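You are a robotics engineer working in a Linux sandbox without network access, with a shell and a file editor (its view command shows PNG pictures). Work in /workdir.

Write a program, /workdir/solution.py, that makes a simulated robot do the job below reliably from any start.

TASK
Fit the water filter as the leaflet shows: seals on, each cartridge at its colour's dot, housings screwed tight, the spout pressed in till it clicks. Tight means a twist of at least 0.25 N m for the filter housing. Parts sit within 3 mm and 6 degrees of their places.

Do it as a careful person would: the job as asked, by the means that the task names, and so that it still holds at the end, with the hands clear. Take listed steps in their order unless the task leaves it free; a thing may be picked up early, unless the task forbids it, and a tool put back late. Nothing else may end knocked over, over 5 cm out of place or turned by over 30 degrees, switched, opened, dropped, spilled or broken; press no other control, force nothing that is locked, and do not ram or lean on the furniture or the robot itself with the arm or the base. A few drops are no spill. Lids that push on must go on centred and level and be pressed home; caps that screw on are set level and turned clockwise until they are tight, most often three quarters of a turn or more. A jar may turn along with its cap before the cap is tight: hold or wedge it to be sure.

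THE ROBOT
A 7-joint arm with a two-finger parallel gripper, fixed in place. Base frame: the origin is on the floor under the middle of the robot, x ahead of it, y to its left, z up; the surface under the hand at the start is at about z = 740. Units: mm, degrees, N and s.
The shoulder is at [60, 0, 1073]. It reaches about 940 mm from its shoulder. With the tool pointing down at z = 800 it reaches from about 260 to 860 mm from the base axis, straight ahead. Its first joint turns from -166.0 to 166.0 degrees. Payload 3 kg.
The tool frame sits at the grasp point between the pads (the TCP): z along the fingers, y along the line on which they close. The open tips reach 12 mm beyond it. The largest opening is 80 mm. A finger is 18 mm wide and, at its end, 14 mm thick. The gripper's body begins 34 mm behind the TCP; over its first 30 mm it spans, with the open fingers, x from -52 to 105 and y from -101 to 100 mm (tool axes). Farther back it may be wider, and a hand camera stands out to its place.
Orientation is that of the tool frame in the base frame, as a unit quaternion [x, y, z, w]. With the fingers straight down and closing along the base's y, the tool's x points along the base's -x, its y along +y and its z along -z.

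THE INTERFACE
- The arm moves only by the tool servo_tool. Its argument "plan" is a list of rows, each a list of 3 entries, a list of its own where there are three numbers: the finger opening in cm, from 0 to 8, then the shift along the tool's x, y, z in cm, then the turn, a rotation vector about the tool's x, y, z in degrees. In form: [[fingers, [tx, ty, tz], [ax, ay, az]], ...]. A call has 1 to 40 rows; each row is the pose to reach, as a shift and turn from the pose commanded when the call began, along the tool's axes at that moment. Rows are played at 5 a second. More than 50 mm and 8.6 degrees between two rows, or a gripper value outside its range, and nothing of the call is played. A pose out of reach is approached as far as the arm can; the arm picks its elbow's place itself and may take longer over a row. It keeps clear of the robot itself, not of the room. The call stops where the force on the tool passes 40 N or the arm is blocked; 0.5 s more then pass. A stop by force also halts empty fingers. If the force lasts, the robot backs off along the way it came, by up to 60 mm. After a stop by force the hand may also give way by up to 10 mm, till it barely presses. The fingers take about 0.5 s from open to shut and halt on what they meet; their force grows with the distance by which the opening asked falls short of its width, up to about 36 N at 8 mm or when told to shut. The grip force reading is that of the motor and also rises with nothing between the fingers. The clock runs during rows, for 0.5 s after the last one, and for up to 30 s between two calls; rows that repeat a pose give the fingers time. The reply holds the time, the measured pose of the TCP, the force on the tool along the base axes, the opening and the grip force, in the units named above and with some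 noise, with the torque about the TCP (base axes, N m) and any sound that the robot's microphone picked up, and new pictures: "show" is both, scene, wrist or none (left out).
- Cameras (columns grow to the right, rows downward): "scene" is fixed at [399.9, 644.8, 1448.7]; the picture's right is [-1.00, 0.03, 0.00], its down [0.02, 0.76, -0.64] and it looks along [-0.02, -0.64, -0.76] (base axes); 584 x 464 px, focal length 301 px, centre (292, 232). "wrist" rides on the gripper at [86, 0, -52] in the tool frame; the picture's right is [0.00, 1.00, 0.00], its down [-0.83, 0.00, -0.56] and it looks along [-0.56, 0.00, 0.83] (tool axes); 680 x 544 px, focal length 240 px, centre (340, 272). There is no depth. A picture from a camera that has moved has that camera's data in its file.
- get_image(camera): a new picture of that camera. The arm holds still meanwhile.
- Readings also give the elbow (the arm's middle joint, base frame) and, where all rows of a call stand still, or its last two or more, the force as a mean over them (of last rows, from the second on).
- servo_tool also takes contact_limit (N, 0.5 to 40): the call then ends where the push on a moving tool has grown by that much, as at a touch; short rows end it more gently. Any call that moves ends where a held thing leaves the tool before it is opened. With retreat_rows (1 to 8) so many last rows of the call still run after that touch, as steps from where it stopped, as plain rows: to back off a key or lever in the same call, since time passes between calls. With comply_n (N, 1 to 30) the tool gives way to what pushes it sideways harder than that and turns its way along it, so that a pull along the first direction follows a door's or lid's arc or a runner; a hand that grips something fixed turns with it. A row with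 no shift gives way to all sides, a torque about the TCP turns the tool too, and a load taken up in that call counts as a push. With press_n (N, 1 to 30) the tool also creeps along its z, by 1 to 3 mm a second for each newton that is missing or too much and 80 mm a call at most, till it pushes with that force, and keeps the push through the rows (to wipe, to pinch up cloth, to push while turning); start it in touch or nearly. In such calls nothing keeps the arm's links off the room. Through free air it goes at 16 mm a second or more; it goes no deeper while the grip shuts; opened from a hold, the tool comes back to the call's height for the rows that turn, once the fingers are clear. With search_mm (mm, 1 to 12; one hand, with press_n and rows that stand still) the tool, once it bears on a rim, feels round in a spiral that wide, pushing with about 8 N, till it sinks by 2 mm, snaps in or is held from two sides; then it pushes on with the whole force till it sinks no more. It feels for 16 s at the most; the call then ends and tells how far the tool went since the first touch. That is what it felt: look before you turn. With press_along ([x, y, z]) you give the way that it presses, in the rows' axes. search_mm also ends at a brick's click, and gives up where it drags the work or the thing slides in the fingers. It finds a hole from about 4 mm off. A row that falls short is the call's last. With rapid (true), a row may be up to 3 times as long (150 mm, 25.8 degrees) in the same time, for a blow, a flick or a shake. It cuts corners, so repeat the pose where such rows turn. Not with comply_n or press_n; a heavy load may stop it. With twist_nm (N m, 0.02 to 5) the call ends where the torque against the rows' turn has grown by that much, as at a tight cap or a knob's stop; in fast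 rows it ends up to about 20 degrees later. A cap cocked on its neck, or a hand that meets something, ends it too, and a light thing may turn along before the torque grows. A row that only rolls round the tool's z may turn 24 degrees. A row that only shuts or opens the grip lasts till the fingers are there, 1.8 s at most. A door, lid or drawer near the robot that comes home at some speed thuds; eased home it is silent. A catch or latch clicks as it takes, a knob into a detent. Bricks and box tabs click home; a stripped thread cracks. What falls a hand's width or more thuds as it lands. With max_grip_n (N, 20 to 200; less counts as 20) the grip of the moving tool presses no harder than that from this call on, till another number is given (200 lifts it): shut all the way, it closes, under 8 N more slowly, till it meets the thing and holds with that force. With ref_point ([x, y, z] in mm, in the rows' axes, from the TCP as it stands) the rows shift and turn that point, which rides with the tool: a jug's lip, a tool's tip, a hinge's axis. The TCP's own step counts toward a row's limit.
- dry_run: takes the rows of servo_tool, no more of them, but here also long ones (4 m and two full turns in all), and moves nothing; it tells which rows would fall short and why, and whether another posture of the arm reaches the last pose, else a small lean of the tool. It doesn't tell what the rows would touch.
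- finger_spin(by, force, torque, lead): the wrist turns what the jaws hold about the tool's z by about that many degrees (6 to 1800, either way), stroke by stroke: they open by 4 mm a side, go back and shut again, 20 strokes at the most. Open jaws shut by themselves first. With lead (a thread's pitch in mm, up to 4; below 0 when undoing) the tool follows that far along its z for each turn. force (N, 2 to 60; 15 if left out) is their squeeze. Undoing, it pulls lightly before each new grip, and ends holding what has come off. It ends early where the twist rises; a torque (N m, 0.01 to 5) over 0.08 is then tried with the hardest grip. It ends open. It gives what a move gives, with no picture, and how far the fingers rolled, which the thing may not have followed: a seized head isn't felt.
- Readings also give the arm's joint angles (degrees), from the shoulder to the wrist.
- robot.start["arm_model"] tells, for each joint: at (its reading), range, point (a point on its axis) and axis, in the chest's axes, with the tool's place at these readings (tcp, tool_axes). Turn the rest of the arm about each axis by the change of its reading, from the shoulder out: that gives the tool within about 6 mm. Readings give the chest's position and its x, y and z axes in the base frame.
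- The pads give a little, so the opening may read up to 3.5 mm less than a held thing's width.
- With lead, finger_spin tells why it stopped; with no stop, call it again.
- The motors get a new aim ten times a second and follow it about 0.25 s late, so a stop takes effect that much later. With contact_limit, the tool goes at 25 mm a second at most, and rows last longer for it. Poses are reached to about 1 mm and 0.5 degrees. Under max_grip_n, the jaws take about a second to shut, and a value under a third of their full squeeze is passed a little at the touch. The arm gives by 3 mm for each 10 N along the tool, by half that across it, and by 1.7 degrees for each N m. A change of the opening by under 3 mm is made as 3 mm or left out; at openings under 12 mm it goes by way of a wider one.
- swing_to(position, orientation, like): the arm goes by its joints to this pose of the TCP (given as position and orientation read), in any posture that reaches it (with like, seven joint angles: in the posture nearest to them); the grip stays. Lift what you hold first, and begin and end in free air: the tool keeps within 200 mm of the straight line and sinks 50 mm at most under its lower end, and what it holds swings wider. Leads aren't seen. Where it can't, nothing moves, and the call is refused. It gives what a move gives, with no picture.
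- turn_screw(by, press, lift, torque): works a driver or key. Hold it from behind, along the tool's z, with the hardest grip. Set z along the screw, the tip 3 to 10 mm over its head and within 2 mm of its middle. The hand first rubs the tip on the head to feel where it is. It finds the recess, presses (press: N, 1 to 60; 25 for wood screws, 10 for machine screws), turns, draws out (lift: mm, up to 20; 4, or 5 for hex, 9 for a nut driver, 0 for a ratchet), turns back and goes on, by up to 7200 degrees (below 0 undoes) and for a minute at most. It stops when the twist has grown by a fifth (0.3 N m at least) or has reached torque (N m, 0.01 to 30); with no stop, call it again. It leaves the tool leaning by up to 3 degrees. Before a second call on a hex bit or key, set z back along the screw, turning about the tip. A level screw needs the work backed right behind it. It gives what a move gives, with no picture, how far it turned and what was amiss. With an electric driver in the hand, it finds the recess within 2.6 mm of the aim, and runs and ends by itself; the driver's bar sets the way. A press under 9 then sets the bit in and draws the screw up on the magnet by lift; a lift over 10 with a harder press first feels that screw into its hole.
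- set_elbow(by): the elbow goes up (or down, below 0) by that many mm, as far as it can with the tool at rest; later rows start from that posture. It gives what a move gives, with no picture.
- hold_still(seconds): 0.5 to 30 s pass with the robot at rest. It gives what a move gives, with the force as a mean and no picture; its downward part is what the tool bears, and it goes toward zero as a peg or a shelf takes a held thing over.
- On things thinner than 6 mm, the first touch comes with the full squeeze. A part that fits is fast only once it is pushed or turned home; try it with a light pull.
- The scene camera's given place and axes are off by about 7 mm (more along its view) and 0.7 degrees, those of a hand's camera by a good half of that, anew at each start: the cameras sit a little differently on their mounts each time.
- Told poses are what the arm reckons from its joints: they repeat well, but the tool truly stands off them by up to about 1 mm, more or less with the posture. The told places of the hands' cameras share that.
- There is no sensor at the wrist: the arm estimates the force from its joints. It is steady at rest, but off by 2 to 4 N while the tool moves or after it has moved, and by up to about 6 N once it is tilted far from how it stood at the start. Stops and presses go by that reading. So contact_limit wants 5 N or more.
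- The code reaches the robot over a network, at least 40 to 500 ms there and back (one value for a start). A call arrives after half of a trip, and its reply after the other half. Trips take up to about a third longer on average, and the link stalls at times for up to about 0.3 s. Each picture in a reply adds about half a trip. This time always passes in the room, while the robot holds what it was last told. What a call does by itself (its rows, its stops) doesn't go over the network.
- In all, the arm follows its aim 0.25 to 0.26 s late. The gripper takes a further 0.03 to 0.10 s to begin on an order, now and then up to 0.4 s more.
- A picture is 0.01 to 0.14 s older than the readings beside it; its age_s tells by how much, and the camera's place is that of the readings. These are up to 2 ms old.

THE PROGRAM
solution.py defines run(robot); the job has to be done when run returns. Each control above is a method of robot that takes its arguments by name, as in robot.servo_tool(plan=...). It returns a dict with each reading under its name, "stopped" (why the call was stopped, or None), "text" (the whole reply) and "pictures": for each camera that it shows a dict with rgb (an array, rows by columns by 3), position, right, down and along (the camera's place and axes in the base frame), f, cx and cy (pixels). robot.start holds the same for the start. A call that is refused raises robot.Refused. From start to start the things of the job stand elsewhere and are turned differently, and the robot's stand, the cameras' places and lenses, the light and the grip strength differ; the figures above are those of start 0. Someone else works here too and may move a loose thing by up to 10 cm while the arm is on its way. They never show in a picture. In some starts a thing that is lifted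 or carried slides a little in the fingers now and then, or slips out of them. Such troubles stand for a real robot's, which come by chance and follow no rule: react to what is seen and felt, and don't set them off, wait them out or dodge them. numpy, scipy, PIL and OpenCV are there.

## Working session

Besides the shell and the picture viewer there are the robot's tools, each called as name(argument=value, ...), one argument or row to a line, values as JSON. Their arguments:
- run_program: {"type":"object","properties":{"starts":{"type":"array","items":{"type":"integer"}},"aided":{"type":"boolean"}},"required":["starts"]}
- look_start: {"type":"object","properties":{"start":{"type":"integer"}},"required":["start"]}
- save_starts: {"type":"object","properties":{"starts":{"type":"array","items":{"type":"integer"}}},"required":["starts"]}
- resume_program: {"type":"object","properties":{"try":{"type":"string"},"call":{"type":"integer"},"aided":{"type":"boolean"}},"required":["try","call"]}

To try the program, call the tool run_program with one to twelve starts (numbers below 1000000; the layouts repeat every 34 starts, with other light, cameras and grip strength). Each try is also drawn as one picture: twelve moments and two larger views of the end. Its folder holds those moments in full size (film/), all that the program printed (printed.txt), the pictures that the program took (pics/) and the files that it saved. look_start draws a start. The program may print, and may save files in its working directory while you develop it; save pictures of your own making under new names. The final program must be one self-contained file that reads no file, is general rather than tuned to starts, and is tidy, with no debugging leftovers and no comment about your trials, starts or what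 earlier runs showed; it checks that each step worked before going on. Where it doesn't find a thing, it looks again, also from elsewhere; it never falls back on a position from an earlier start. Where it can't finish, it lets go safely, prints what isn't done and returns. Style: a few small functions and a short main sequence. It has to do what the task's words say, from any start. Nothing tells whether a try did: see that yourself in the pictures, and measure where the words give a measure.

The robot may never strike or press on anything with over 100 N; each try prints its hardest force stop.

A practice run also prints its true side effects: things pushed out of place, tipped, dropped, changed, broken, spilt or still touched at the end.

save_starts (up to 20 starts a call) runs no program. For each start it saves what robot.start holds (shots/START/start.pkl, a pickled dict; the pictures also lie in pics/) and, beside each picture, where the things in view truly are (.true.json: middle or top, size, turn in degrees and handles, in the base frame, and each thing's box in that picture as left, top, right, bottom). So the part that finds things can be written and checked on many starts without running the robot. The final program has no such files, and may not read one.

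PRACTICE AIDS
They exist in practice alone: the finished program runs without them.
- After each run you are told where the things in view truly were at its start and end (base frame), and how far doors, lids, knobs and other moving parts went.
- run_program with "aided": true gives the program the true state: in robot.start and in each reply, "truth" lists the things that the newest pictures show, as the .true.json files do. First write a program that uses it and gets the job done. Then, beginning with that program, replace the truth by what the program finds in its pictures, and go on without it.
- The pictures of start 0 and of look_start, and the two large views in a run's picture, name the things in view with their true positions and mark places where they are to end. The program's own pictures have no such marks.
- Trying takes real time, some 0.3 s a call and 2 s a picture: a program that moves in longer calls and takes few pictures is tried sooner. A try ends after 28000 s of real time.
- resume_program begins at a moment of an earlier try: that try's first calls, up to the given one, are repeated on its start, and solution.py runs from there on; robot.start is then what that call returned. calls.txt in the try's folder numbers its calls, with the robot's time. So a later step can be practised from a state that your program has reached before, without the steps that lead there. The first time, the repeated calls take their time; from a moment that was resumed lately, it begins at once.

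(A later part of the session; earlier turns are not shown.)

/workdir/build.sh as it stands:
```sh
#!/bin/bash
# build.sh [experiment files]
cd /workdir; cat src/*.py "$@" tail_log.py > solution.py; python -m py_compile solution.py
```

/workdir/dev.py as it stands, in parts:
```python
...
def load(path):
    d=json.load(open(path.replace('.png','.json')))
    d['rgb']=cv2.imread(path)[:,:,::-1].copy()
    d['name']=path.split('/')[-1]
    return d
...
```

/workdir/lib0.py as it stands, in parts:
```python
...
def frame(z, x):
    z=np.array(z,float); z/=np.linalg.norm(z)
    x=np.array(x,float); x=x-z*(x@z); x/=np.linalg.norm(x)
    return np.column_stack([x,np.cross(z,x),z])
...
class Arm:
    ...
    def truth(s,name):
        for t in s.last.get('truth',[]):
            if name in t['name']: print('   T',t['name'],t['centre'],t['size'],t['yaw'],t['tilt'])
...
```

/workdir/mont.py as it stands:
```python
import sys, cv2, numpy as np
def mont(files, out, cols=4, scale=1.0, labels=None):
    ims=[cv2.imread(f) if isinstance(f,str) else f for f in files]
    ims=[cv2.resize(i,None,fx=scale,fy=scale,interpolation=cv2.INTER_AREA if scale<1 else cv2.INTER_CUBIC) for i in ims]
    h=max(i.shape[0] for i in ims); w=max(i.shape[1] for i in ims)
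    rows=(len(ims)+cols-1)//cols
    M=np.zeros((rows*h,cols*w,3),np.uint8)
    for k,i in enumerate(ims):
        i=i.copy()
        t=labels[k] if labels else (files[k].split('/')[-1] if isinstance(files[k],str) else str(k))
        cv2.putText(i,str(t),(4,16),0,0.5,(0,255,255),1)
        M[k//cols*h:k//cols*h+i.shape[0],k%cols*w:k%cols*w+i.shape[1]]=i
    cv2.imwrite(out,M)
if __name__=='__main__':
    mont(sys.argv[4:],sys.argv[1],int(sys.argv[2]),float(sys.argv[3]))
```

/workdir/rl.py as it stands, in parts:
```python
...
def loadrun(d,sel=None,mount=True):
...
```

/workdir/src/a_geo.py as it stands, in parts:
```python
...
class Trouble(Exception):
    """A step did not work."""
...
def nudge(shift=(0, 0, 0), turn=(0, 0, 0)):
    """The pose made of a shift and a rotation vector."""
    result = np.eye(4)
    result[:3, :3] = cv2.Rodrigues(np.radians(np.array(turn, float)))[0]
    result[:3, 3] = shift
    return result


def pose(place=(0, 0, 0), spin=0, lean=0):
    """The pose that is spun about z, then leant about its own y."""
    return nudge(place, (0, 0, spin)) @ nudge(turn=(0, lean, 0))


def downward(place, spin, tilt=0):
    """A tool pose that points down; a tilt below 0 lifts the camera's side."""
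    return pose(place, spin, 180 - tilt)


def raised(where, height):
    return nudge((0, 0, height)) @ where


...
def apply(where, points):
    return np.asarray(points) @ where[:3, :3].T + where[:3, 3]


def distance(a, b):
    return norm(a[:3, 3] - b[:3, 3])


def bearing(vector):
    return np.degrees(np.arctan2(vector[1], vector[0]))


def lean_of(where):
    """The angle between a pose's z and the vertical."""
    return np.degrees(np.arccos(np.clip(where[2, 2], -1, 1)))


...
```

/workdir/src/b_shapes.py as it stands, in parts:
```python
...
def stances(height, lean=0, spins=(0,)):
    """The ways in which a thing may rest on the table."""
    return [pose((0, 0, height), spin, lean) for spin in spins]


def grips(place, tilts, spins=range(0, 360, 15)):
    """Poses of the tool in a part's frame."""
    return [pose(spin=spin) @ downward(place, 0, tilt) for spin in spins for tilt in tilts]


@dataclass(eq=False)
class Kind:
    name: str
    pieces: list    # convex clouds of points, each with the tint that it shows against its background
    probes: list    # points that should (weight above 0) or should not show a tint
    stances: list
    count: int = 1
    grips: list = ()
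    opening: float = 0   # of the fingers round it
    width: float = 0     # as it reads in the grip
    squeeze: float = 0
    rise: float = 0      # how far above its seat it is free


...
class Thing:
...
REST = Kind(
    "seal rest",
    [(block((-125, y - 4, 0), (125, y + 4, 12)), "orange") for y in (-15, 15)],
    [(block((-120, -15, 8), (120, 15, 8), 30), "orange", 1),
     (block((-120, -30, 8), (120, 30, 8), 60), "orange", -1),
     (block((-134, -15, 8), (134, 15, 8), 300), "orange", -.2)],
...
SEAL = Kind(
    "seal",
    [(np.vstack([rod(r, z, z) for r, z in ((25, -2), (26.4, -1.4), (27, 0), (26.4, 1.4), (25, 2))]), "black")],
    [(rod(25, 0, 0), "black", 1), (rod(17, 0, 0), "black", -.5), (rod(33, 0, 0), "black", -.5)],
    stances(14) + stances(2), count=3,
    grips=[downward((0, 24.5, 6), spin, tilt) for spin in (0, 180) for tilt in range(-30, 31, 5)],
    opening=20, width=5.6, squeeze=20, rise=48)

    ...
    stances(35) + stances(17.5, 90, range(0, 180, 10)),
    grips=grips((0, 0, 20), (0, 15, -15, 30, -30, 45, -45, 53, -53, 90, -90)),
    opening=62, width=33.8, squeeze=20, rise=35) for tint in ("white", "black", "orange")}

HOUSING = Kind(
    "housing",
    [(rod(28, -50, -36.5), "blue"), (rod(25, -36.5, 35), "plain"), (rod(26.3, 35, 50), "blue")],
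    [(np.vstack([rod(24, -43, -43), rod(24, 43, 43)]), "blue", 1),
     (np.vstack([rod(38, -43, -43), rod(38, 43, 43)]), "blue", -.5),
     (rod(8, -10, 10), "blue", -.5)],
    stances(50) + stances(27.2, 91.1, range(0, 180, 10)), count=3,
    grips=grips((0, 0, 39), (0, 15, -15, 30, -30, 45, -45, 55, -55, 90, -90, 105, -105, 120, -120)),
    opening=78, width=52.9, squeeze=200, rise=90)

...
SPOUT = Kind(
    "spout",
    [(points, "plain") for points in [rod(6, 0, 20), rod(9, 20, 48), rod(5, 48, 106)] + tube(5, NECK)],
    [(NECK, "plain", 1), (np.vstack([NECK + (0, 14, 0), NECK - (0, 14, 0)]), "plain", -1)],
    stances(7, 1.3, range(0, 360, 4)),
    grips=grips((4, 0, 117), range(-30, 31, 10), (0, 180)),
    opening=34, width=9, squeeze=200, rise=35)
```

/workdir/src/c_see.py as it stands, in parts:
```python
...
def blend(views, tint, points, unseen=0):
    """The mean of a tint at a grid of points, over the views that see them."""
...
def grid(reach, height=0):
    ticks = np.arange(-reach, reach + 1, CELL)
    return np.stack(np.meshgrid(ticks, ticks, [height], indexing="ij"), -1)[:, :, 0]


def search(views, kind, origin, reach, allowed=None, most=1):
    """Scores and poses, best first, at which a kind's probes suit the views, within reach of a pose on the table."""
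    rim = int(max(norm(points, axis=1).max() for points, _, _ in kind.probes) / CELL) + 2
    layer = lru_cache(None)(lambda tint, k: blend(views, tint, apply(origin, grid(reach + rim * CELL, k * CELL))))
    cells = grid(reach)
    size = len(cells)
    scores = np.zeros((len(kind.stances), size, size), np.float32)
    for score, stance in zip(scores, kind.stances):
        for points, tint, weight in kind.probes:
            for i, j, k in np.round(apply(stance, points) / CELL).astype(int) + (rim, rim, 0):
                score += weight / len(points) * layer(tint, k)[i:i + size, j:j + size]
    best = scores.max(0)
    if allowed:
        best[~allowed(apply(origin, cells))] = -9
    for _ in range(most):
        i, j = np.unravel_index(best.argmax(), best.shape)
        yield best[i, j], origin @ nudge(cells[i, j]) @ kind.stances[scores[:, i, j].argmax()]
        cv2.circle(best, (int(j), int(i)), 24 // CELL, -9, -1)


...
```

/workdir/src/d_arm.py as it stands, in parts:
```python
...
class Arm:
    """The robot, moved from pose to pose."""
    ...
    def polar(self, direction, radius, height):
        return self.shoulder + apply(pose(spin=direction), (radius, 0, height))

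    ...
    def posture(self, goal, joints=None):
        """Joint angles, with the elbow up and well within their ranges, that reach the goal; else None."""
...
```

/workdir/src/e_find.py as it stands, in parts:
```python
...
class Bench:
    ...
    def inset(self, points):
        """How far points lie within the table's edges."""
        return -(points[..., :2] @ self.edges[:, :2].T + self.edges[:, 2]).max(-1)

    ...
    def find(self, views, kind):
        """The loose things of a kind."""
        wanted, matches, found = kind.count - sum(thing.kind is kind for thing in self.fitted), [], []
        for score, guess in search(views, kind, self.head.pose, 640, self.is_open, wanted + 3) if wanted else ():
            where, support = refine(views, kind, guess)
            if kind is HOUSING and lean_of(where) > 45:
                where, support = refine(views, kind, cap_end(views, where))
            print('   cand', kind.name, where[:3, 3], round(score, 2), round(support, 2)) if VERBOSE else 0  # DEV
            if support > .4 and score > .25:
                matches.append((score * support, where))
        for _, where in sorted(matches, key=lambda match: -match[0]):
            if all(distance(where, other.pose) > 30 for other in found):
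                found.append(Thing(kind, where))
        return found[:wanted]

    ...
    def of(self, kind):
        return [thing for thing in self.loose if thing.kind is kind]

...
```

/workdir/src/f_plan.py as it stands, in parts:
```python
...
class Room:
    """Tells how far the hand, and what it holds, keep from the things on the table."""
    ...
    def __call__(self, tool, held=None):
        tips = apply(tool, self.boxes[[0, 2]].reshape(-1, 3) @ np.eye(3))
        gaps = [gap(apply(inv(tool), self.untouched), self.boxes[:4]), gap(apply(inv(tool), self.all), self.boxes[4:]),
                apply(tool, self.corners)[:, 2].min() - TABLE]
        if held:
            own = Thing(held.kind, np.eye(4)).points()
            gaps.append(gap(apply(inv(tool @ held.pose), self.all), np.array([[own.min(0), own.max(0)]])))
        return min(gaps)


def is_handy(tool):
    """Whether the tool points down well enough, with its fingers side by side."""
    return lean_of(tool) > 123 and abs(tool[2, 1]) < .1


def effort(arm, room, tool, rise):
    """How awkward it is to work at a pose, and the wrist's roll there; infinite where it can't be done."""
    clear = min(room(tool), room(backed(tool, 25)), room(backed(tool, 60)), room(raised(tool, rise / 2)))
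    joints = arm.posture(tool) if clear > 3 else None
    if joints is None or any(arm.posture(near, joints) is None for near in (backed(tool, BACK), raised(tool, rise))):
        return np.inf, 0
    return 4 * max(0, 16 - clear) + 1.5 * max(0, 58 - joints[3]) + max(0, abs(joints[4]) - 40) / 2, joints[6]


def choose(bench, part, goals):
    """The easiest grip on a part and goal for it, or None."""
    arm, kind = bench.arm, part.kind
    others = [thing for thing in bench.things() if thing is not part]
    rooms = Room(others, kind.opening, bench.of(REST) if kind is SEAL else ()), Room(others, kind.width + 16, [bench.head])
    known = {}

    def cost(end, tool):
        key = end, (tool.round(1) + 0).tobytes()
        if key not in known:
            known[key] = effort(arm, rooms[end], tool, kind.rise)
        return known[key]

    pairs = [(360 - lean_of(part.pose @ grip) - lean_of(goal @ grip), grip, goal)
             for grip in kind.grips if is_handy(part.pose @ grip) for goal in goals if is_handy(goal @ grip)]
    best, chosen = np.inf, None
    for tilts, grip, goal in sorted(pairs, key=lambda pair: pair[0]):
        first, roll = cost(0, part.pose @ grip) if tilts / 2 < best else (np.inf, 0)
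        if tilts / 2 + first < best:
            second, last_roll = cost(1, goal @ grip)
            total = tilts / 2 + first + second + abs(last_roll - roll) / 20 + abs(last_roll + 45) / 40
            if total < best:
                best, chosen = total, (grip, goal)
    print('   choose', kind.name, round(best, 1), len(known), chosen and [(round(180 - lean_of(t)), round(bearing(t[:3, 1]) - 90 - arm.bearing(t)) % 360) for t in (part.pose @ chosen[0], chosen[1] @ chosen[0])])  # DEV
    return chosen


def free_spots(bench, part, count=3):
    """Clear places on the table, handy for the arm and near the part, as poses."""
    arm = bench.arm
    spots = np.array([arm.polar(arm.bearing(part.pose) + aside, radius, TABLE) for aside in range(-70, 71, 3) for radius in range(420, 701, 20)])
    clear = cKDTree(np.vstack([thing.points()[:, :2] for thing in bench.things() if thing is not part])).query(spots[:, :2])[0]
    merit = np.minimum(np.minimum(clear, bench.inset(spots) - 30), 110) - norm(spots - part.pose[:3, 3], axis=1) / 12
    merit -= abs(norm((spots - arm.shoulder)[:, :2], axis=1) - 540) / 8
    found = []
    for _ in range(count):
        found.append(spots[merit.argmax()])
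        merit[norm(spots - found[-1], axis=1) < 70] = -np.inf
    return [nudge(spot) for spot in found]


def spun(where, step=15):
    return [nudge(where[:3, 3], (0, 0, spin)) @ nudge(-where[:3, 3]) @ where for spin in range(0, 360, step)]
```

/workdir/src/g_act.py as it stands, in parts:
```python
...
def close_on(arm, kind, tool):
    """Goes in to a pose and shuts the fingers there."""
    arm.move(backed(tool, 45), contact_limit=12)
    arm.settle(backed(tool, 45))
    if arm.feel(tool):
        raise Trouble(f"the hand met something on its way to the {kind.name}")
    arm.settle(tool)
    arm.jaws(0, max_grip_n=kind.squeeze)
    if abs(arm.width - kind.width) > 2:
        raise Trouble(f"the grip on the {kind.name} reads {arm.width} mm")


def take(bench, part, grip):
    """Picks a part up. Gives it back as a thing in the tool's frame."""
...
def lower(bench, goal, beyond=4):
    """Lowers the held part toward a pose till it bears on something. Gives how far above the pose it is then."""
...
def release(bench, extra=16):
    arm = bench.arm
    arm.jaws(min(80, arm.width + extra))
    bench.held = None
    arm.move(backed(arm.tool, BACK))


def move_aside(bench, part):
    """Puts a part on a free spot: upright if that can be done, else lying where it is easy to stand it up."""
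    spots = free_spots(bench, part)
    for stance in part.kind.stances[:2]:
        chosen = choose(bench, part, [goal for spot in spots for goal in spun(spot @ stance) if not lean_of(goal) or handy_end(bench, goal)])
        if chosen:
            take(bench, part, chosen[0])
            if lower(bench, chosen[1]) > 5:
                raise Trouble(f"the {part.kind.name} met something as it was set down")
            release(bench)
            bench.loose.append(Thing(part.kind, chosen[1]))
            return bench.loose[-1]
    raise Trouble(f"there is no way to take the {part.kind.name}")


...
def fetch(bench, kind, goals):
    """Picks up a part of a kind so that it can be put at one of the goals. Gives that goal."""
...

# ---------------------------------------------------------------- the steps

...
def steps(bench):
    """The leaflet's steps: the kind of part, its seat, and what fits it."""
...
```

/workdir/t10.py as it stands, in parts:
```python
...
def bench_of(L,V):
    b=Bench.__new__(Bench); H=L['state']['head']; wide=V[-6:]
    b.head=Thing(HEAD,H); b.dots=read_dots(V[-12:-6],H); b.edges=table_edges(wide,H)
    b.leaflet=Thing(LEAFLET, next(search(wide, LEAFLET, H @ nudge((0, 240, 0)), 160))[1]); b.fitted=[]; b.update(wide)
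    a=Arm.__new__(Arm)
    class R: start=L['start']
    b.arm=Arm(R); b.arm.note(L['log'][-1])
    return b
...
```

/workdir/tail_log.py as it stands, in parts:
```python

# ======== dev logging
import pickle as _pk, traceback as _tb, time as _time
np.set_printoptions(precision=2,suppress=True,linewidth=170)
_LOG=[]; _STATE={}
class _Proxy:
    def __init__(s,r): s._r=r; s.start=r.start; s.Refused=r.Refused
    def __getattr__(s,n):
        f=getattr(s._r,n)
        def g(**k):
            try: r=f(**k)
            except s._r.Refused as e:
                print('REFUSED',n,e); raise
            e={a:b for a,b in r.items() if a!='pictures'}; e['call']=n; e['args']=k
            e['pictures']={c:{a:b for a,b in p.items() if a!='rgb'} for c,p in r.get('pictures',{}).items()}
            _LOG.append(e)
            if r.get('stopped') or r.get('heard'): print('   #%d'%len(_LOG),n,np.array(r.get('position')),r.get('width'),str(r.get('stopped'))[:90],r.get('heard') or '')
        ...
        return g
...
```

```bash
cd /workdir && python - <<'E'
s=open('/workdir/src/b_shapes.py').read()
s=s.replace('''    grips=grips((0, 0, 39), (0, 15, -15, 30, -30, 45, -45, 55, -55, 90, -90, 105, -105, 120, -120)),
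    opening=78, width=52.9,''','''    grips=grips(39, (0, 15, 30, 45, 55, 75, 90)) + grips(0, [90]) + grips(-43, (90, 105, 120, 135)),
    opening=78, widths=(47, 58),''')
s=s.replace("grips=grips((0, 0, 20), (0, 15, -15, 30, -30, 45, -45, 53, -53, 90, -90)),\n    opening=62, width=33.8,","grips=grips(20, (0, 15, 30, 45, 53, 70, 90)) + grips(-20, (90, 110, 135)),\n    opening=62, widths=(32, 36),")
s=s.replace("grips=grips((4, 0, 117), range(-30, 31, 10), (0, 180)),\n    opening=34, width=9,","grips=[downward((4, 0, 117), spin, tilt) for spin in (0, 180) for tilt in range(-30, 31, 10)],\n    opening=34, widths=(7, 12),")
s=s.replace("opening=20, width=5.6,","opening=20, widths=(3.5, 8),")
s=s.replace("    width: float = 0     # as it reads in the grip","    widths: tuple = ()   # between which it reads in the grip")
a=s.index("def grips("); b=s.index("@dataclass")
s=s[:a]+'''def grips(level, tilts):
    """Poses of the tool across a round part's axis, in the part's frame."""
    tilts = sorted({*tilts, *np.negative(tilts)})
    return [downward((0, 0, level), spin, tilt) for spin in range(0, 360, 15) for tilt in tilts]


'''+s[b:]
open('/workdir/src/b_shapes.py','w').write(s)

s=open('/workdir/src/f_plan.py').read()
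s=s.replace("        tips = apply(tool, self.boxes[[0, 2]].reshape(-1, 3) @ np.eye(3))\n","")
s=s.replace("Room(others, kind.opening, bench.of(REST) if kind is SEAL else ()), Room(others, kind.width + 16, [bench.head])","Room(others, kind.opening, bench.of(REST) + bench.of(SEAL) if kind is SEAL else ()), Room(others, kind.widths[1] + 12, [bench.head])")
s=s.replace("+ max(0, abs(joints[4]) - 40) / 2,","+ max(0, abs(joints[4]) - 40) / 2 + max(0, 10 - joints[5]),")
s+='''def next_move(bench, kind, seats):
    """A part, a grip and a goal for it: a seat if that can be, else upright on a free spot, else lying handier."""
    def upright(part):
        return [goal for spot in free_spots(bench, part) for goal in spun(spot @ kind.stances[0])]

    def lying(part):
        return [spot @ pose(spin=bench.arm.bearing(spot) + side) @ kind.stances[1] for spot in free_spots(bench, part) for side in (-80, 80)]

    parts = sorted(bench.of(kind), key=lambda part: lean_of(part.pose) + distance(part.pose, seats[0]) / 10)
    for goals, part in product((lambda part: seats if lean_of(part.pose) < 45 else [], upright, lying), parts):
        chosen = choose(bench, part, goals(part))
        if chosen:
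            return part, *chosen
    raise Trouble(f"there is no way to take the {kind.name}" if parts else f"no {kind.name} was found")


'''
open('/workdir/src/f_plan.py','w').write(s)

s=open('/workdir/src/g_act.py').read()
s=s.replace("if abs(arm.width - kind.width) > 2:","if not kind.widths[0] < arm.width < kind.widths[1]:")
a=s.index("def move_aside("); b=s.index("# ---------------------------------------------------------------- the steps")
s=s[:a]+'''def fetch(bench, kind, seats):
    """Picks up a part of a kind, after standing it up if need be, to put it at one of the seats. Gives that seat."""
    for _ in range(4):
        part, grip, goal = next_move(bench, kind, seats)
        take(bench, part, grip)
        if any(goal is seat for seat in seats):
            return goal
        if lower(bench, goal) > 5:
            raise Trouble(f"the {kind.name} met something as it was set down")
        release(bench)
        bench.loose.append(Thing(kind, goal))
    raise Trouble(f"the {kind.name} can't be taken upright")


'''+s[b:]
open('/workdir/src/g_act.py','w').write(s)
E
cat > t11.py <<'E'
from t10 import *
for d in sorted(glob.glob(sys.argv[1])):
    L,V=loadrun(d); V=V[-12:]; t0=time.time()
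    b=bench_of(L,V); print(d[9:],len(b.loose))
    for kind,seat,put in steps(b):
        t0=time.time()
        goals=[seat] if kind is SPOUT else spun(raised(seat,{SEAL:20,HOUSING:6}.get(kind,0)))
        for _ in range(4):
            part,grip,goal=next_move(b,kind,goals)
            b.loose.remove(part)
            if any(goal is g for g in goals): break
            b.loose.append(Thing(kind,goal))
        b.fitted.append(Thing(kind,seat)); 
        if time.time()-t0>4: print('      %.1fs'%(time.time()-t0))
E
python t11.py 'runs/015_start*' | grep -v ' inf ' | awk '/^start/{printf "\n%s",$0; next} {sub(/ *choose /,""); sub(/ cartridge/,""); printf " | %s",$0}'
```

```text
start0 12 | seal 3.2 26 [(0, 164), (0, 157)] | seal 8.3 54 [(5, 173), (5, 174)] | seal 3.1 26 [(0, 167), (0, 167)] | white 0.4 48 [(0, 55), (0, 50)] | black 0.1 48 [(0, 41), (0, 42)] | orange 0.4 48 [(0, 56), (0, 50)] | housing 86.4 148 [(36, 122), (55, 120)] | housing 0.3 48 [(0, 45), (0, 50)] | housing 56.8 148 [(46, 293), (45, 111)] | housing 0.4 48 [(0, 36), (0, 42)] | housing 13.2 29 [(1, 2), (1, 84)] | housing 1.9 42 [(1, 76), (1, 76)] | housing 1.9 42 [(1, 76), (1, 76)] | housing 1.9 42 [(1, 76), (1, 76)] | spout 6.4 4 [(1, 87), (0, 357)]
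start1 12 | seal 1.7 26 [(0, 343), (0, 341)] | seal 6.4 54 [(5, 349), (5, 349)] | seal 1.8 26 [(0, 341), (0, 347)] | white 0.2 48 [(0, 39), (0, 43)] | black 0.2 48 [(0, 52), (0, 51)] | orange 0.2 48 [(0, 47), (0, 44)] | housing 81.9 76 [(36, 25), (55, 112)] | housing 0.4 48 [(0, 37), (0, 43)] | housing 57.3 76 [(36, 300), (55, 114)] | housing 0.3 48 [(0, 54), (0, 51)] | housing 5.8 24 [(1, 29), (1, 95)] | housing 58.7 148 [(36, 285), (55, 116)] | housing 0.2 48 [(0, 41), (0, 44)] | spout 7.2 4 [(1, 117), (0, 6)]
start13 12 | seal 17.9 84 [(10, 131), (10, 131)] | seal 7.5 54 [(5, 135), (5, 137)] | seal 44.9 98 [(15, 129), (15, 132)]Traceback (most recent call last):
  File "/workdir/t11.py", line 9, in <module>
    part,grip,goal=next_move(b,kind,goals)
                   ~~~~~~~~~^^^^^^^^^^^^^^
  File "<string>", line 718, in next_move
rl.Trouble: there is no way to take the white cartridge
```

```bash
cd /workdir && cat > t12.py <<'E'
from rl import *
class R: start=pickle.load(open('shots/0/start.pkl','rb'))
a=Arm(R)
for r in (860,880,895):
  for z in (795,802):
    for tl in (30,40,45,53,60,65):
        g=downward(a.polar(10,r,z),190,-tl); q=a.posture(g)
        print(r,z,tl,None if q is None else q[[1,3,5]].round(),end=' | ')
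    print()
rs=sorted([(round(np.hypot(t['centre'][0]-60,t['centre'][1])),i,t['name'][-8:],t['tilt']) for i in range(34) for t in dev.truth(i)],reverse=True)
print(rs[:24])
E
python t12.py
```

```text
860 795 30 [71. 57. 22.] | 860 795 40 [70. 64.  6.] | 860 795 45 [71. 65. -1.] | 860 795 53 [ 74.  65. -12.] | 860 795 60 [ 77.  63. -20.] | 860 795 65 None | 
860 802 30 [70. 58. 23.] | 860 802 40 [69. 65.  6.] | 860 802 45 [70. 66. -1.] | 860 802 53 [ 72.  66. -12.] | 860 802 60 [ 76.  64. -20.] | 860 802 65 None | 
880 795 30 [80. 40. 30.] | 880 795 40 [76. 52. 12.] | 880 795 45 [76. 54.  4.] | 880 795 53 [79. 55. -6.] | 880 795 60 [ 83.  51. -14.] | 880 795 65 [ 87.  47. -19.] | 
880 802 30 [78. 42. 30.] | 880 802 40 [75. 54. 12.] | 880 802 45 [75. 56.  4.] | 880 802 53 [78. 56. -6.] | 880 802 60 [ 81.  53. -14.] | 880 802 65 [ 85.  49. -19.] | 
895 795 30 None | 895 795 40 None | 895 795 45 [83. 42. 10.] | 895 795 53 [85. 42. -0.] | 895 795 60 None | 895 795 65 None | 
895 802 30 None | 895 802 40 [82. 40. 18.] | 895 802 45 [81. 44. 10.] | 895 802 53 [83. 45. -1.] | 895 802 60 [88. 40. -8.] | 895 802 65 None | 
[(895, 13, 'artridge', 0), (883, 31, 'artridge', 0), (877, 26, 'artridge', 0), (877, 13, 'artridge', 0), (855, 2, 'artridge', 0), (852, 26, 'artridge', 0), (852, 23, 'artridge', 0), (847, 29, 'artridge', 0), (846, 30, 'spout', 1), (841, 30, ' housing', 0), (841, 13, 'ack seal', 0), (840, 25, 'ack seal', 0), (838, 26, 'ack seal', 0), (829, 14, 'artridge', 0), (829, 3, 'artridge', 0), (828, 9, 'ack seal', 0), (819, 23, 'ack seal', 0), (819, 17, 'artridge', 0), (816, 25, 'artridge', 0), (815, 27, 'artridge', 0), (813, 16, 'artridge', 0), (810, 11, 'ack seal', 0), (808, 27, 'ack seal', 0), (807, 31, 'ack seal', 0)]
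```

```bash
cd /workdir && python - <<'E'
s=open('/workdir/src/b_shapes.py').read()
s=s.replace("grips=grips(20, (0, 15, 30, 45, 53, 70, 90)) + grips(-20, (90, 110, 135))","grips=grips(25, (0, 15, 30, 38, 45, 53, 70, 90)) + grips(-25, (90, 110, 135))")
open('/workdir/src/b_shapes.py','w').write(s)
s=open('/workdir/src/f_plan.py').read()
s=s.replace('''def choose(bench, part, goals):
    """The easiest grip on a part and goal for it, or None."""
    arm, kind = bench.arm, part.kind
''','''def choose(bench, part, start, goals):
    """The easiest grip on a part that lies at start, and goal for it; or None."""
    arm, kind = bench.arm, part.kind
''')
a=s.index("def choose("); b=s.index("def free_spots(")
s=s[:a]+s[a:b].replace("part.pose","start")+s[b:]
s=s.replace('''        return [spot @ pose(spin=bench.arm.bearing(spot) + side) @ kind.stances[1] for spot in free_spots(bench, part) for side in (-80, 80)]
''','''        ways = [spot @ pose(spin=bench.arm.bearing(spot) + side) @ kind.stances[1] for spot in free_spots(bench, part) for side in (-70, 70)]
        return [way for way in ways if choose(bench, part, way, upright(part))]
''')
s=s.replace("chosen = choose(bench, part, goals(part))","chosen = choose(bench, part, part.pose, goals(part))")
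s=s.replace("bench.inset(spots) - 30), 110)","bench.inset(spots)), 130)")
s=s.replace("if tilts / 2 < best else (np.inf, 0)","if tilts / 2 < best else (np.inf, 0)")
open('/workdir/src/f_plan.py','w').write(s)
E
cat > t11.py <<'E'
from t10 import *
import io,contextlib
for d in sorted(glob.glob(sys.argv[1])):
    L,V=loadrun(d); V=V[-12:]; t0=time.time()
    b=bench_of(L,V); out=d[9:]; todo=list(steps(b)); n=0
    while todo and n<16:
        n+=1; kind,seat,put=todo.pop(0)
        goals=[seat] if kind is SPOUT else spun(raised(seat,{SEAL:20,HOUSING:6}.get(kind,0)))
        try:
          for _ in range(4):
            f=io.StringIO()
            with contextlib.redirect_stdout(f): part,grip,goal=next_move(b,kind,goals)
            out+=' |'+kind.name[:3]+f.getvalue().splitlines()[-1].split(kind.name)[1].replace(', ',',')
            b.loose.remove(part)
            if any(goal is g for g in goals): break
            b.loose.append(Thing(kind,goal))
          b.fitted.append(Thing(kind,seat))
        except Trouble as t: out+=' !!'+str(t); todo.insert(1,(kind,seat,put))
    print(out,'%.1fs'%(time.time()-t0))
E
python t11.py 'runs/015_start*'
```

```text
start0 |sea 3.2 26 [(0,164),(0,157)] |sea 8.3 54 [(5,173),(5,174)] |sea 3.1 26 [(0,167),(0,167)] |whi 0.4 48 [(0,55),(0,50)] |bla 0.1 48 [(0,41),(0,42)] |ora 0.4 48 [(0,56),(0,50)] |hou 86.3 148 [(46,122),(45,111)] |hou 0.2 48 [(0,51),(0,50)] |hou 56.9 148 [(46,293),(45,114)] |hou 0.2 48 [(0,39),(0,42)] |hou 12.4 22 [(1,2),(1,74)] |hou 53.9 76 [(36,66),(55,115)] |hou 0.4 48 [(0,55),(0,50)] |spo 6.4 4 [(1,87),(0,357)] 24.3s
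start1 |sea 1.7 26 [(0,343),(0,341)] |sea 6.4 54 [(5,349),(5,349)] |sea 1.8 26 [(0,341),(0,347)] |whi 0.2 48 [(0,39),(0,43)] |bla 0.2 48 [(0,52),(0,51)] |ora 0.2 48 [(0,47),(0,44)] |hou 81.9 76 [(36,25),(55,115)] |hou 0.2 48 [(0,40),(0,43)] |hou 57.2 76 [(36,300),(55,114)] |hou 0.3 48 [(0,54),(0,51)] |hou 6.5 22 [(1,29),(1,105)] |hou 56.6 148 [(46,294),(45,110)] |hou 0.3 48 [(0,50),(0,44)] |spo 7.2 4 [(1,117),(0,6)] 26.5s
start13 |sea 17.9 84 [(10,131),(10,131)] |sea 7.5 54 [(5,135),(5,137)] |sea 44.9 98 [(15,129),(15,132)] |whi 82.9 288 [(45,166),(45,72)] |bla 52.7 336 [(38,3),(38,93)] |ora 0.4 48 [(0,46),(0,40)] |hou 90.9 76 [(36,57),(55,121)] |hou 0.3 48 [(0,46),(0,42)] |hou 75.0 148 [(36,242),(55,111)] |hou 0.2 48 [(0,51),(0,48)] |hou 73.0 148 [(36,235),(55,109)] |hou 0.4 48 [(0,34),(0,40)] |spo 7.0 4 [(1,83),(0,347)] 24.4s
start2 |sea 12.9 82 [(10,156),(10,149)] |sea 13.3 82 [(5,158),(5,152)] |sea 13.7 128 [(10,163),(10,173)] |whi 7.8 48 [(0,21),(0,27)] |bla 36.8 168 [(30,7),(30,78)] |ora 1.0 48 [(0,8),(0,10)] |hou 0.1 48 [(0,42),(0,42)] |hou 104.5 76 [(36,88),(55,118)] |hou 0.4 48 [(0,43),(0,48)] |hou 4.0 22 [(1,116),(1,70)] |hou 54.0 76 [(36,66),(55,120)] |hou 0.4 48 [(0,45),(0,40)] |spo 6.0 3 [(1,62),(0,346)] 25.0s
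start3 |sea 12.8 58 [(10,153),(10,145)] |sea 13.3 58 [(10,159),(10,166)] !!there is no way to take the seal |whi 0.1 48 [(0,42),(0,42)] !!there is no way to take the seal |bla 19.4 120 [(15,348),(15,348)] |sea 50.2 98 [(10,151),(10,101)] |ora 0.1 48 [(0,40),(0,40)] |hou 5.4 38 [(1,165),(1,110)] |hou 72.1 76 [(36,294),(55,117)] |hou 0.1 48 [(0,42),(0,42)] |hou 42.0 32 [(1,86),(1,74)] |hou 52.2 148 [(46,67),(45,102)] |hou 0.4 48 [(0,42),(0,48)] |hou 7.3 42 [(1,15),(1,105)] |hou 56.6 148 [(46,294),(45,112)] |hou 0.3 48 [(0,37),(0,40)] |spo 6.8 4 [(1,79),(0,347)] 64.6s
start30 |sea 9.0 54 [(5,180),(5,179)] !!no seal was found !!no seal was found !!no seal was found !!no seal was found !!no seal was found !!no seal was found !!no seal was found !!no seal was found !!no seal was found !!no seal was found !!no seal was found !!no seal was found !!no seal was found !!no seal was found !!no seal was found 6.6s
start31 |sea 6.9 54 [(0,152),(0,146)] |sea 2.9 26 [(0,157),(0,152)] !!no seal was found |whi 0.3 48 [(0,47),(0,42)] !!no seal was found |bla 62.6 384 [(38,173),(38,303)] !!no seal was found |ora 0.2 48 [(0,39),(0,40)] !!no seal was found |hou 74.8 76 [(36,55),(55,107)] |hou 0.3 48 [(0,47),(0,42)] !!no seal was found |hou 15.1 28 [(1,70),(1,106)] |hou 54.4 148 [(46,34),(45,106)] |hou 0.2 48 [(0,46),(0,48)] !!no seal was found |hou 56.9 148 [(46,294),(45,109)] |hou 0.4 48 [(0,34),(0,40)] !!no seal was found |spo 7.3 4 [(1,89),(0,347)] 31.2s
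start4 |sea 8.9 54 [(5,194),(5,189)] |sea 15.6 110 [(5,197),(5,192)] |sea 6.6 54 [(5,23),(5,20)] |whi 0.4 48 [(0,48),(0,52)] |bla 0.4 48 [(0,37),(0,44)] |ora 0.4 48 [(0,56),(0,52)] |hou 0.4 48 [(0,57),(0,52)] |hou 3.4 22 [(1,34),(1,70)] |hou 54.2 76 [(36,66),(55,117)] |hou 0.5 48 [(0,57),(0,59)] |hou 2.5 23 [(1,52),(1,70)] |hou 54.0 76 [(36,66),(55,118)] |hou 0.8 48 [(0,73),(0,67)] |spo 22.7 14 [(9,108),(10,28)] 34.5s
```

```bash
cd /workdir && cat > t13.py <<'E'
from t10 import *
import rl
for d in sys.argv[2:]:
    L,V=loadrun(d); V=V[-12:]
    b=bench_of(L,V); rl.VERBOSE=True
    print([t['centre'] for t in V[-2].truth if sys.argv[1].lower() in t['name']])
    b.find(V[-6:],getattr(rl,sys.argv[1])); rl.VERBOSE=False
E
python t13.py SEAL runs/015_start30 runs/015_start31
```

```text
[[39.0, 803.0, 754.0], [118.0, 792.0, 754.0], [197.0, 780.0, 754.0], [118.0, 792.0, 746.0]]
   cand seal [196.8  778.49 754.  ] 0.33 0.64
   cand seal [ 38.9  802.22 754.  ] 0.25 0.46
   cand seal [117.77 790.37 754.  ] 0.24 0.59
   cand seal [-390.52  309.44  754.  ] 0.16 0.19
   cand seal [-398.13  688.34  754.  ] 0.15 0.09
   cand seal [777.58 395.29 754.  ] 0.14 0.08
[[842.0, -198.0, 754.0], [784.0, -254.0, 754.0], [727.0, -309.0, 754.0], [784.0, -254.0, 746.0]]
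   cand seal [ 725.76 -308.97  754.  ] 0.32 0.65
   cand seal [ 783.32 -253.77  754.  ] 0.26 0.57
   cand seal [ 840.9 -198.3  754. ] 0.24 0.56
   cand seal [858.78 408.17 754.  ] 0.17 0.11
   cand seal [ 105.11 -491.77  754.  ] 0.16 0.13
   cand seal [890.16 376.41 754.  ] 0.16 0.12
```

```bash
cd /workdir && python - <<'E'
s=open('/workdir/src/c_see.py').read()
s=s.replace("lambda tint, k: blend(views, tint, apply(origin, grid(reach + rim * CELL, k * CELL)))","lambda tint, z: blend(views, tint, apply(origin, grid(reach + rim * CELL, z)))")
s=s.replace('''            for i, j, k in np.round(apply(stance, points) / CELL).astype(int) + (rim, rim, 0):
                score += weight / len(points) * layer(tint, k)[i:i + size, j:j + size]''','''            for i, j, k in np.round(apply(stance, points) / (CELL, CELL, 2)).astype(int) + (rim, rim, 0):
                score += weight / len(points) * layer(tint, 2 * k)[i:i + size, j:j + size]''')
open('/workdir/src/c_see.py','w').write(s)
s=open('/workdir/src/e_find.py').read()
s=s.replace("if support > .4 and score > .25:","if support > .35 and score * support > .09:")
open('/workdir/src/e_find.py','w').write(s)
s=open('/workdir/src/b_shapes.py').read()
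s=s.replace("grips=[downward((0, 24.5, 6), spin, tilt) for spin in (0, 180) for tilt in range(-30, 31, 5)],","grips=[nudge((0, 24.5, 0), (-roll, 0, 0)) @ downward((0, 0, 6), spin, tilt)\n           for spin in (0, 180) for tilt in range(-25, 26, 5) for roll in (0, 15)],")
open('/workdir/src/b_shapes.py','w').write(s)
s=open('/workdir/src/f_plan.py').read()
s=s.replace("abs(tool[2, 1]) < .1","abs(tool[2, 1]) < .27")
open('/workdir/src/f_plan.py','w').write(s)
E
python t13.py SEAL runs/015_start30 runs/015_start31;  python t11.py 'runs/015_start3*' | cut -c1-260
```

```text
[[39.0, 803.0, 754.0], [118.0, 792.0, 754.0], [197.0, 780.0, 754.0], [118.0, 792.0, 746.0]]
   cand seal [196.81 778.42 754.  ] 0.42 0.66
   cand seal [ 38.9  802.22 754.  ] 0.33 0.46
   cand seal [117.78 790.37 754.  ] 0.32 0.59
   cand seal [-390.27  305.06  754.  ] 0.19 0.17
   cand seal [777.84 423.01 754.  ] 0.16 0.09
   cand seal [-398.06  690.26  754.  ] 0.14 0.1
[[842.0, -198.0, 754.0], [784.0, -254.0, 754.0], [727.0, -309.0, 754.0], [784.0, -254.0, 746.0]]
   cand seal [ 725.76 -308.97  754.  ] 0.43 0.65
   cand seal [ 840.9  -198.31  754.  ] 0.31 0.56
   cand seal [ 783.32 -253.77  754.  ] 0.3 0.57
   cand seal [  37.69 -424.49  754.  ] 0.17 0.18
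   cand seal [ 338.97 -729.86  754.  ] 0.16 0.1
   cand seal [ 363.62 -754.18  754.  ] 0.16 0.15
start3 |sea 47.1 92 [(18,151),(18,118)] |sea 13.5 58 [(10,153),(10,122)] |sea 13.7 58 [(10,159),(10,129)] |whi 0.1 48 [(0,42),(0,42)] |bla 19.4 120 [(15,348),(15,348)] |ora 0.1 48 [(0,40),(0,40)] |hou 5.4 40 [(1,165),(1,110)] |hou 72.2 84 [(36,294),(55,117)] |
start30 |sea 13.5 82 [(10,174),(10,164)] |sea 9.4 54 [(5,180),(5,186)] |sea 32.4 68 [(5,172),(5,167)] |whi 0.2 48 [(0,42),(0,46)] |bla 1.0 48 [(0,8),(0,8)] |ora 1.9 48 [(0,338),(0,345)] |hou 34.5 168 [(30,17),(30,31)] |hou 54.2 156 [(46,37),(45,117)] |hou 0.4 
start31 |sea 42.0 92 [(15,150),(15,103)] |sea 6.8 54 [(0,152),(0,152)] |sea 2.9 26 [(0,157),(0,158)] |whi 0.3 48 [(0,47),(0,42)] |bla 62.6 384 [(38,173),(38,303)] |ora 0.2 48 [(0,39),(0,40)] |hou 74.8 84 [(36,55),(55,107)] |hou 0.3 48 [(0,47),(0,42)] |hou 15.1
```

```bash
cd /workdir && python - <<'E'
s=open('/workdir/src/f_plan.py').read()
a=s.index("def is_handy("); b=s.index("def effort(")
s=s[:a]+'''def is_handy(kind, tool):
    """Whether the tool points down well enough, with its fingers side by side."""
    return lean_of(tool) > 123 and (kind is SEAL or abs(tool[2, 1]) < .1)


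'''+s[b:]
s=s.replace("is_handy(start @ grip)","is_handy(kind, start @ grip)").replace("is_handy(goal @ grip)","is_handy(kind, goal @ grip)")
s=s.replace("    print('   choose'","    if chosen: print('   choose'")
open('/workdir/src/f_plan.py','w').write(s)
E
./build.sh
```

```text
(no output)
```

run_program(
  starts=[0,4],
  aided=true,
)

```text
start 0: the program ran to its end; ended at 325 s after 199 calls; force stops 0; side effects: none; picture: runs/016_start0/film.png
truly, at the start (base frame, mm): black seal middle [727.0, 327.0, 754.0], turned -81.0 degrees; white cartridge middle [641.0, 460.0, 775.0], turned 84.0 degrees; black seal middle [739.0, 247.0, 754.0], turned -81.0 degrees; black cartridge middle [596.0, 398.0, 775.0], turned 103.0 degrees; black seal middle [751.0, 168.0, 754.0], turned -81.0 degrees; orange cartridge middle [423.0, 302.0, 775.0], turned -91.0 degrees; filter housing middle [455.0, -57.0, 767.0], turned 119.0 degrees; filter housing middle [633.0, -210.0, 767.0], turned -90.0 degrees; filter housing middle [710.0, -90.0, 767.0], turned -6.0 degrees; spout middle [774.0, 0.0, 818.0], turned 1.0 degrees
truly, at the end (base frame, mm): black seal middle [639.0, 275.0, 772.0], turned -95.0 degrees; white cartridge middle [638.0, 275.0, 821.0], turned 71.0 degrees; black seal middle [638.0, 105.0, 772.0], turned -89.0 degrees; black cartridge middle [638.0, 190.0, 821.0], turned 98.0 degrees; black seal middle [637.0, 190.0, 772.0], turned -71.0 degrees; orange cartridge middle [638.0, 105.0, 821.0], turned -112.0 degrees; filter housing middle [633.0, -210.0, 767.0], turned -90.0 degrees; filter housing middle [710.0, -90.0, 767.0], turned -6.0 degrees; spout middle [774.0, 0.0, 818.0], turned 1.0 degrees; seal rest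 middle [739.0, 248.0, 746.0], turned -81.0 degrees
.81 0.  ] 0.57 T[-0.3  0.1  0. ] tilt 0/0
   carry at 740
   held [ 1.78 -0.4  -0.24 -0.78 -1.54 -0.06] 0.86 T[0.8 0.1 0. ] tilt 0/0 T[-0.9 -0.2 -0.5] tilt 0/2
   #90 servo_tool [637.7 130.3 797.6] 5.8 stopped in row 2: the force on the tool changed by as much as was asked; the commanded pos 
   lowered [-0.36  0.78 -0.5 ] [1.8, 0.6, 1.6] T[ 0.7 -0.1  0.5] tilt 0/0
   inspect seal [ 1.01 -0.07  1.92] 2.5 0.58 T[ 0.2 -0.3  0. ] tilt 0/0
[94] white cartridge
   choose white cartridge 0.4 48 [(0, 55), (0, 50)]
   take white cartridge [641.13 459.7  775.  ] moved [0.48 0.03 0.  ] 0.91 T[-0.1  0.3  0. ] tilt 0/0
   carry at 740
   held [-3.99 -0.24  1.89  0.41  0.47 -0.02] 0.6 T[0.1 0.1 0.2] tilt 0/0 T[-1.3 -3.5  2.1] tilt 0/1
   #113 servo_tool [637.3 274.8 846.2] 34.9 stopped in row 1: the force on the tool changed by as much as was asked; the commanded pos 
   lowered [-0.12 -0.21 -0.2 ] [1.3, -1.6, -0.6] T[ 0.5 -0.1  0.2] tilt 0/0
   inspect white cartridge [ 0.56  1.05 -1.65] 1.3 0.41 T[ 0.4 -0.3  0. ] tilt 0/0
[116] black cartridge
   choose black cartridge 0.6 48 [(0, 32), (0, 42)]
   take black cartridge [595.4  397.78 775.  ] moved [0.28 0.   0.  ] 0.85 T[0.6 0.2 0. ] tilt 0/0
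   carry at 935
   held [-2.79 -0.21  1.36  0.01 -0.58  0.02] 0.38 T[ 0.  -0.6  0.2] tilt 0/0 T[-1.7 -3.2  1.6] tilt 0/1
   #133 servo_tool [637.5 190.2 845.6] 34.6 stopped in row 1: the force on the tool changed by as much as was asked; the commanded pos 
   lowered [-0.3  -0.29 -0.4 ] [2.1, 0.6, 1.4] T[ 0.5 -0.   0.4] tilt 0/0
   inspect black cartridge [-0.04 -0.07  0.03] 0.4 0.14 T[ 0.3 -0.3  0. ] tilt 0/0
[136] orange cartridge
   choose orange cartridge 0.5 48 [(0, 42), (0, 50)]
   take orange cartridge [423.38 301.57 775.  ] moved [-0.3   0.06  0.  ] 0.91 T[-0.4  0.4  0. ] tilt 0/0
   carry at 740
   held [-2.34  0.22  1.14 -0.62 -0.21  0.03] 0.37 T[-0.6  0.2  0.5] tilt 0/0 T[-1.4 -2.1  1.6] tilt 0/0
   #153 servo_tool [637.6 105.5 846.1] 34.6 stopped in row 1: the force on the tool changed by as much as was asked; the commanded pos 
   lowered [ 0.32  0.11 -0.2 ] [0.0, 1.7, -0.4] T[ 0.  -0.5  0.2] tilt 0/0
   inspect orange cartridge [ 0.35 -0.08 -0.26] 0.4 0.26 T[ 0.2 -0.3  0. ] tilt 0/0
[156] housing
   choose housing 86.3 148 [(46, 123), (45, 111)]
housing: a pose is out of reach
[171] housing
   choose housing 86.4 148 [(46, 123), (45, 111)]
housing: a pose is out of reach
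[185] housing
   choose housing 86.3 148 [(46, 123), (45, 111)]
housing: a pose is out of reach

start 4: the program ran to its end; ended at 784 s after 375 calls; force stops 1, the hardest at 40 N; side effects: none; picture: runs/016_start4/film.png
truly, at the start (base frame, mm): black seal middle [513.0, -541.0, 754.0], turned -128.0 degrees; white cartridge middle [622.0, -276.0, 775.0], turned 60.0 degrees; black seal middle [464.0, -604.0, 754.0], turned -128.0 degrees; black cartridge middle [583.0, -447.0, 775.0], turned 50.0 degrees; black seal middle [415.0, -668.0, 754.0], turned -128.0 degrees; orange cartridge middle [389.0, -280.0, 775.0], turned 104.0 degrees; filter housing middle [116.0, -595.0, 767.0], turned -50.0 degrees; filter housing middle [118.0, -768.0, 767.0], turned -34.0 degrees; filter housing middle [205.0, -745.0, 790.0], turned -135.0 degrees; spout middle [307.0, -766.0, 818.0], turned -57.0 degrees; seal rest middle [464.0, -604.0, 746.0], turned -128.0 degrees
truly, at the end (base frame, mm): black seal middle [434.0, -469.0, 772.0], turned -135.0 degrees; white cartridge middle [433.0, -469.0, 821.0], turned 36.0 degrees; black seal middle [374.0, -529.0, 772.0], turned -150.0 degrees; black cartridge middle [373.0, -529.0, 821.0], turned 39.0 degrees; black seal middle [313.0, -588.0, 772.0], turned -136.0 degrees; orange cartridge middle [314.0, -589.0, 821.0], turned 83.0 degrees; filter housing middle [373.0, -529.0, 825.0], turned -130.0 degrees; filter housing middle [313.0, -589.0, 825.0], turned -136.0 degrees; filter housing middle [433.0, -469.0, 825.0], turned -98.0 degrees; spout middle [307.0, -766.0, 818.0], turned -57.0 degrees; seal rest middle [463.0, -604.0, 746.0], turned -128.0 degrees
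3), (45, 105)]
   choose housing 53.1 76 [(36, 67), (55, 120)]
   choose housing 2.5 24 [(1, 52), (1, 70)]
   take housing [ 118.55 -767.49  767.2 ] moved [ 0.12 -0.78  0.  ] 0.64 T[-0.5 -0.5 -0.2] tilt 91/91
   carry at 740
   held [-0.92 -0.56  0.78  0.07  0.95  0.06] 0.68 T[-0.6 -0.2  0.9] tilt 91/91 T[-1.2  0.7  1.7] tilt 91/92
   #279 servo_tool [   6.5 -538.2  767. ] 50.2 stopped in row 3: the force on the tool changed by as much as was asked; the commanded pos 
   lowered [-0.5  -0.51 -0.7 ] [2.3, 3.1, 3.1] T[-0.4 -0.   0.5] tilt 91/91
   choose housing 53.3 148 [(36, 66), (55, 112)]
   take housing [   7.29 -535.9   767.2 ] moved [0.38 1.58 0.  ] 0.6 T[-0.3  0.9 -0.2] tilt 91/91
   carry at 740
   held [-0.66  0.12  2.74  0.03  2.04  0.58] 0.51 T[-1.2  0.1 -0.9] tilt 1/0 T[-2.3 -0.7  0.1] tilt 1/2
   #297 servo_tool [ -12.1 -616.1  830.2] 52.1 stopped in row 3: the force on the tool changed by as much as was asked; the commanded pos 
   lowered [-0.12 -0.19  0.92] [1.8, -0.4, 0.8] T[-1.5  0.1 -0.9] tilt 0/0
   choose housing 0.5 48 [(0, 67), (0, 67)]
   take housing [ -12.85 -615.66  790.  ] moved [-1.14  0.28  0.  ] 0.57 T[-0.2  0.7  0. ] tilt 0/0
   carry at 740
   held [-2.18  0.25  1.37 -0.1   0.88  0.11] 0.5 T[-0.3  0.5 -0.1] tilt 0/0 T[-1.8  0.2  1.3] tilt 0/1
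   #319 servo_tool [ 313.8 -589.1  870.1] 53.1 stopped in row 3: the force on the tool changed by as much as was asked; the commanded pos 
   lowered [ 0.33 -0.61 -0.3 ] [-0.2, 0.2, 0.8] T[-0.3  0.5  0.3] tilt 0/0
   spin 400.0 None [ 314.6 -589.   865.6] [-60.4, 31.2, -6.7, 106.8, 4.9, 41.8, -29.2]
   #321 finger_spin [ 314.4 -588.3  863.1] 67.7 the twist at the wrist rose to the torque asked for 
   spin 292.0 the twist at the wrist rose to the torque asked for [ 314.4 -588.3  863.1] [-41.6, 34.7, -26.9, 106.1, 20.9, 44.0, 51.2]
   inspect housing [ 0.32 -0.1  -2.67] 0.6 0.73 T[ 0.1 -0.3  0. ] tilt 0/0
[323] spout
   choose spout 24.3 16 [(9, 104), (10, 27)]
   take spout [ 330.11 -752.07  747.  ] moved [-0.54 -2.51  0.  ] 0.22 T[2.5 0.9 0.4] tilt 1/1 yaw 3.0
spout: the spout is not where it was
[341] spout
   choose spout 22.3 14 [(9, 109), (10, 27)]
   take spout [ 331.45 -748.83  747.  ] moved [0.83 0.64 0.  ] 0.21 T[-0.5  0.3  0.4] tilt 1/1 yaw -3.1
spout: the spout is not where it was
[358] spout
   choose spout 22.0 14 [(9, 109), (10, 27)]
   take spout [ 331.02 -748.83  747.  ] moved [0.36 0.66 0.  ] 0.25 T[-0.   0.2  0.4] tilt 1/1 yaw -2.9
spout: the spout is not where it was
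```

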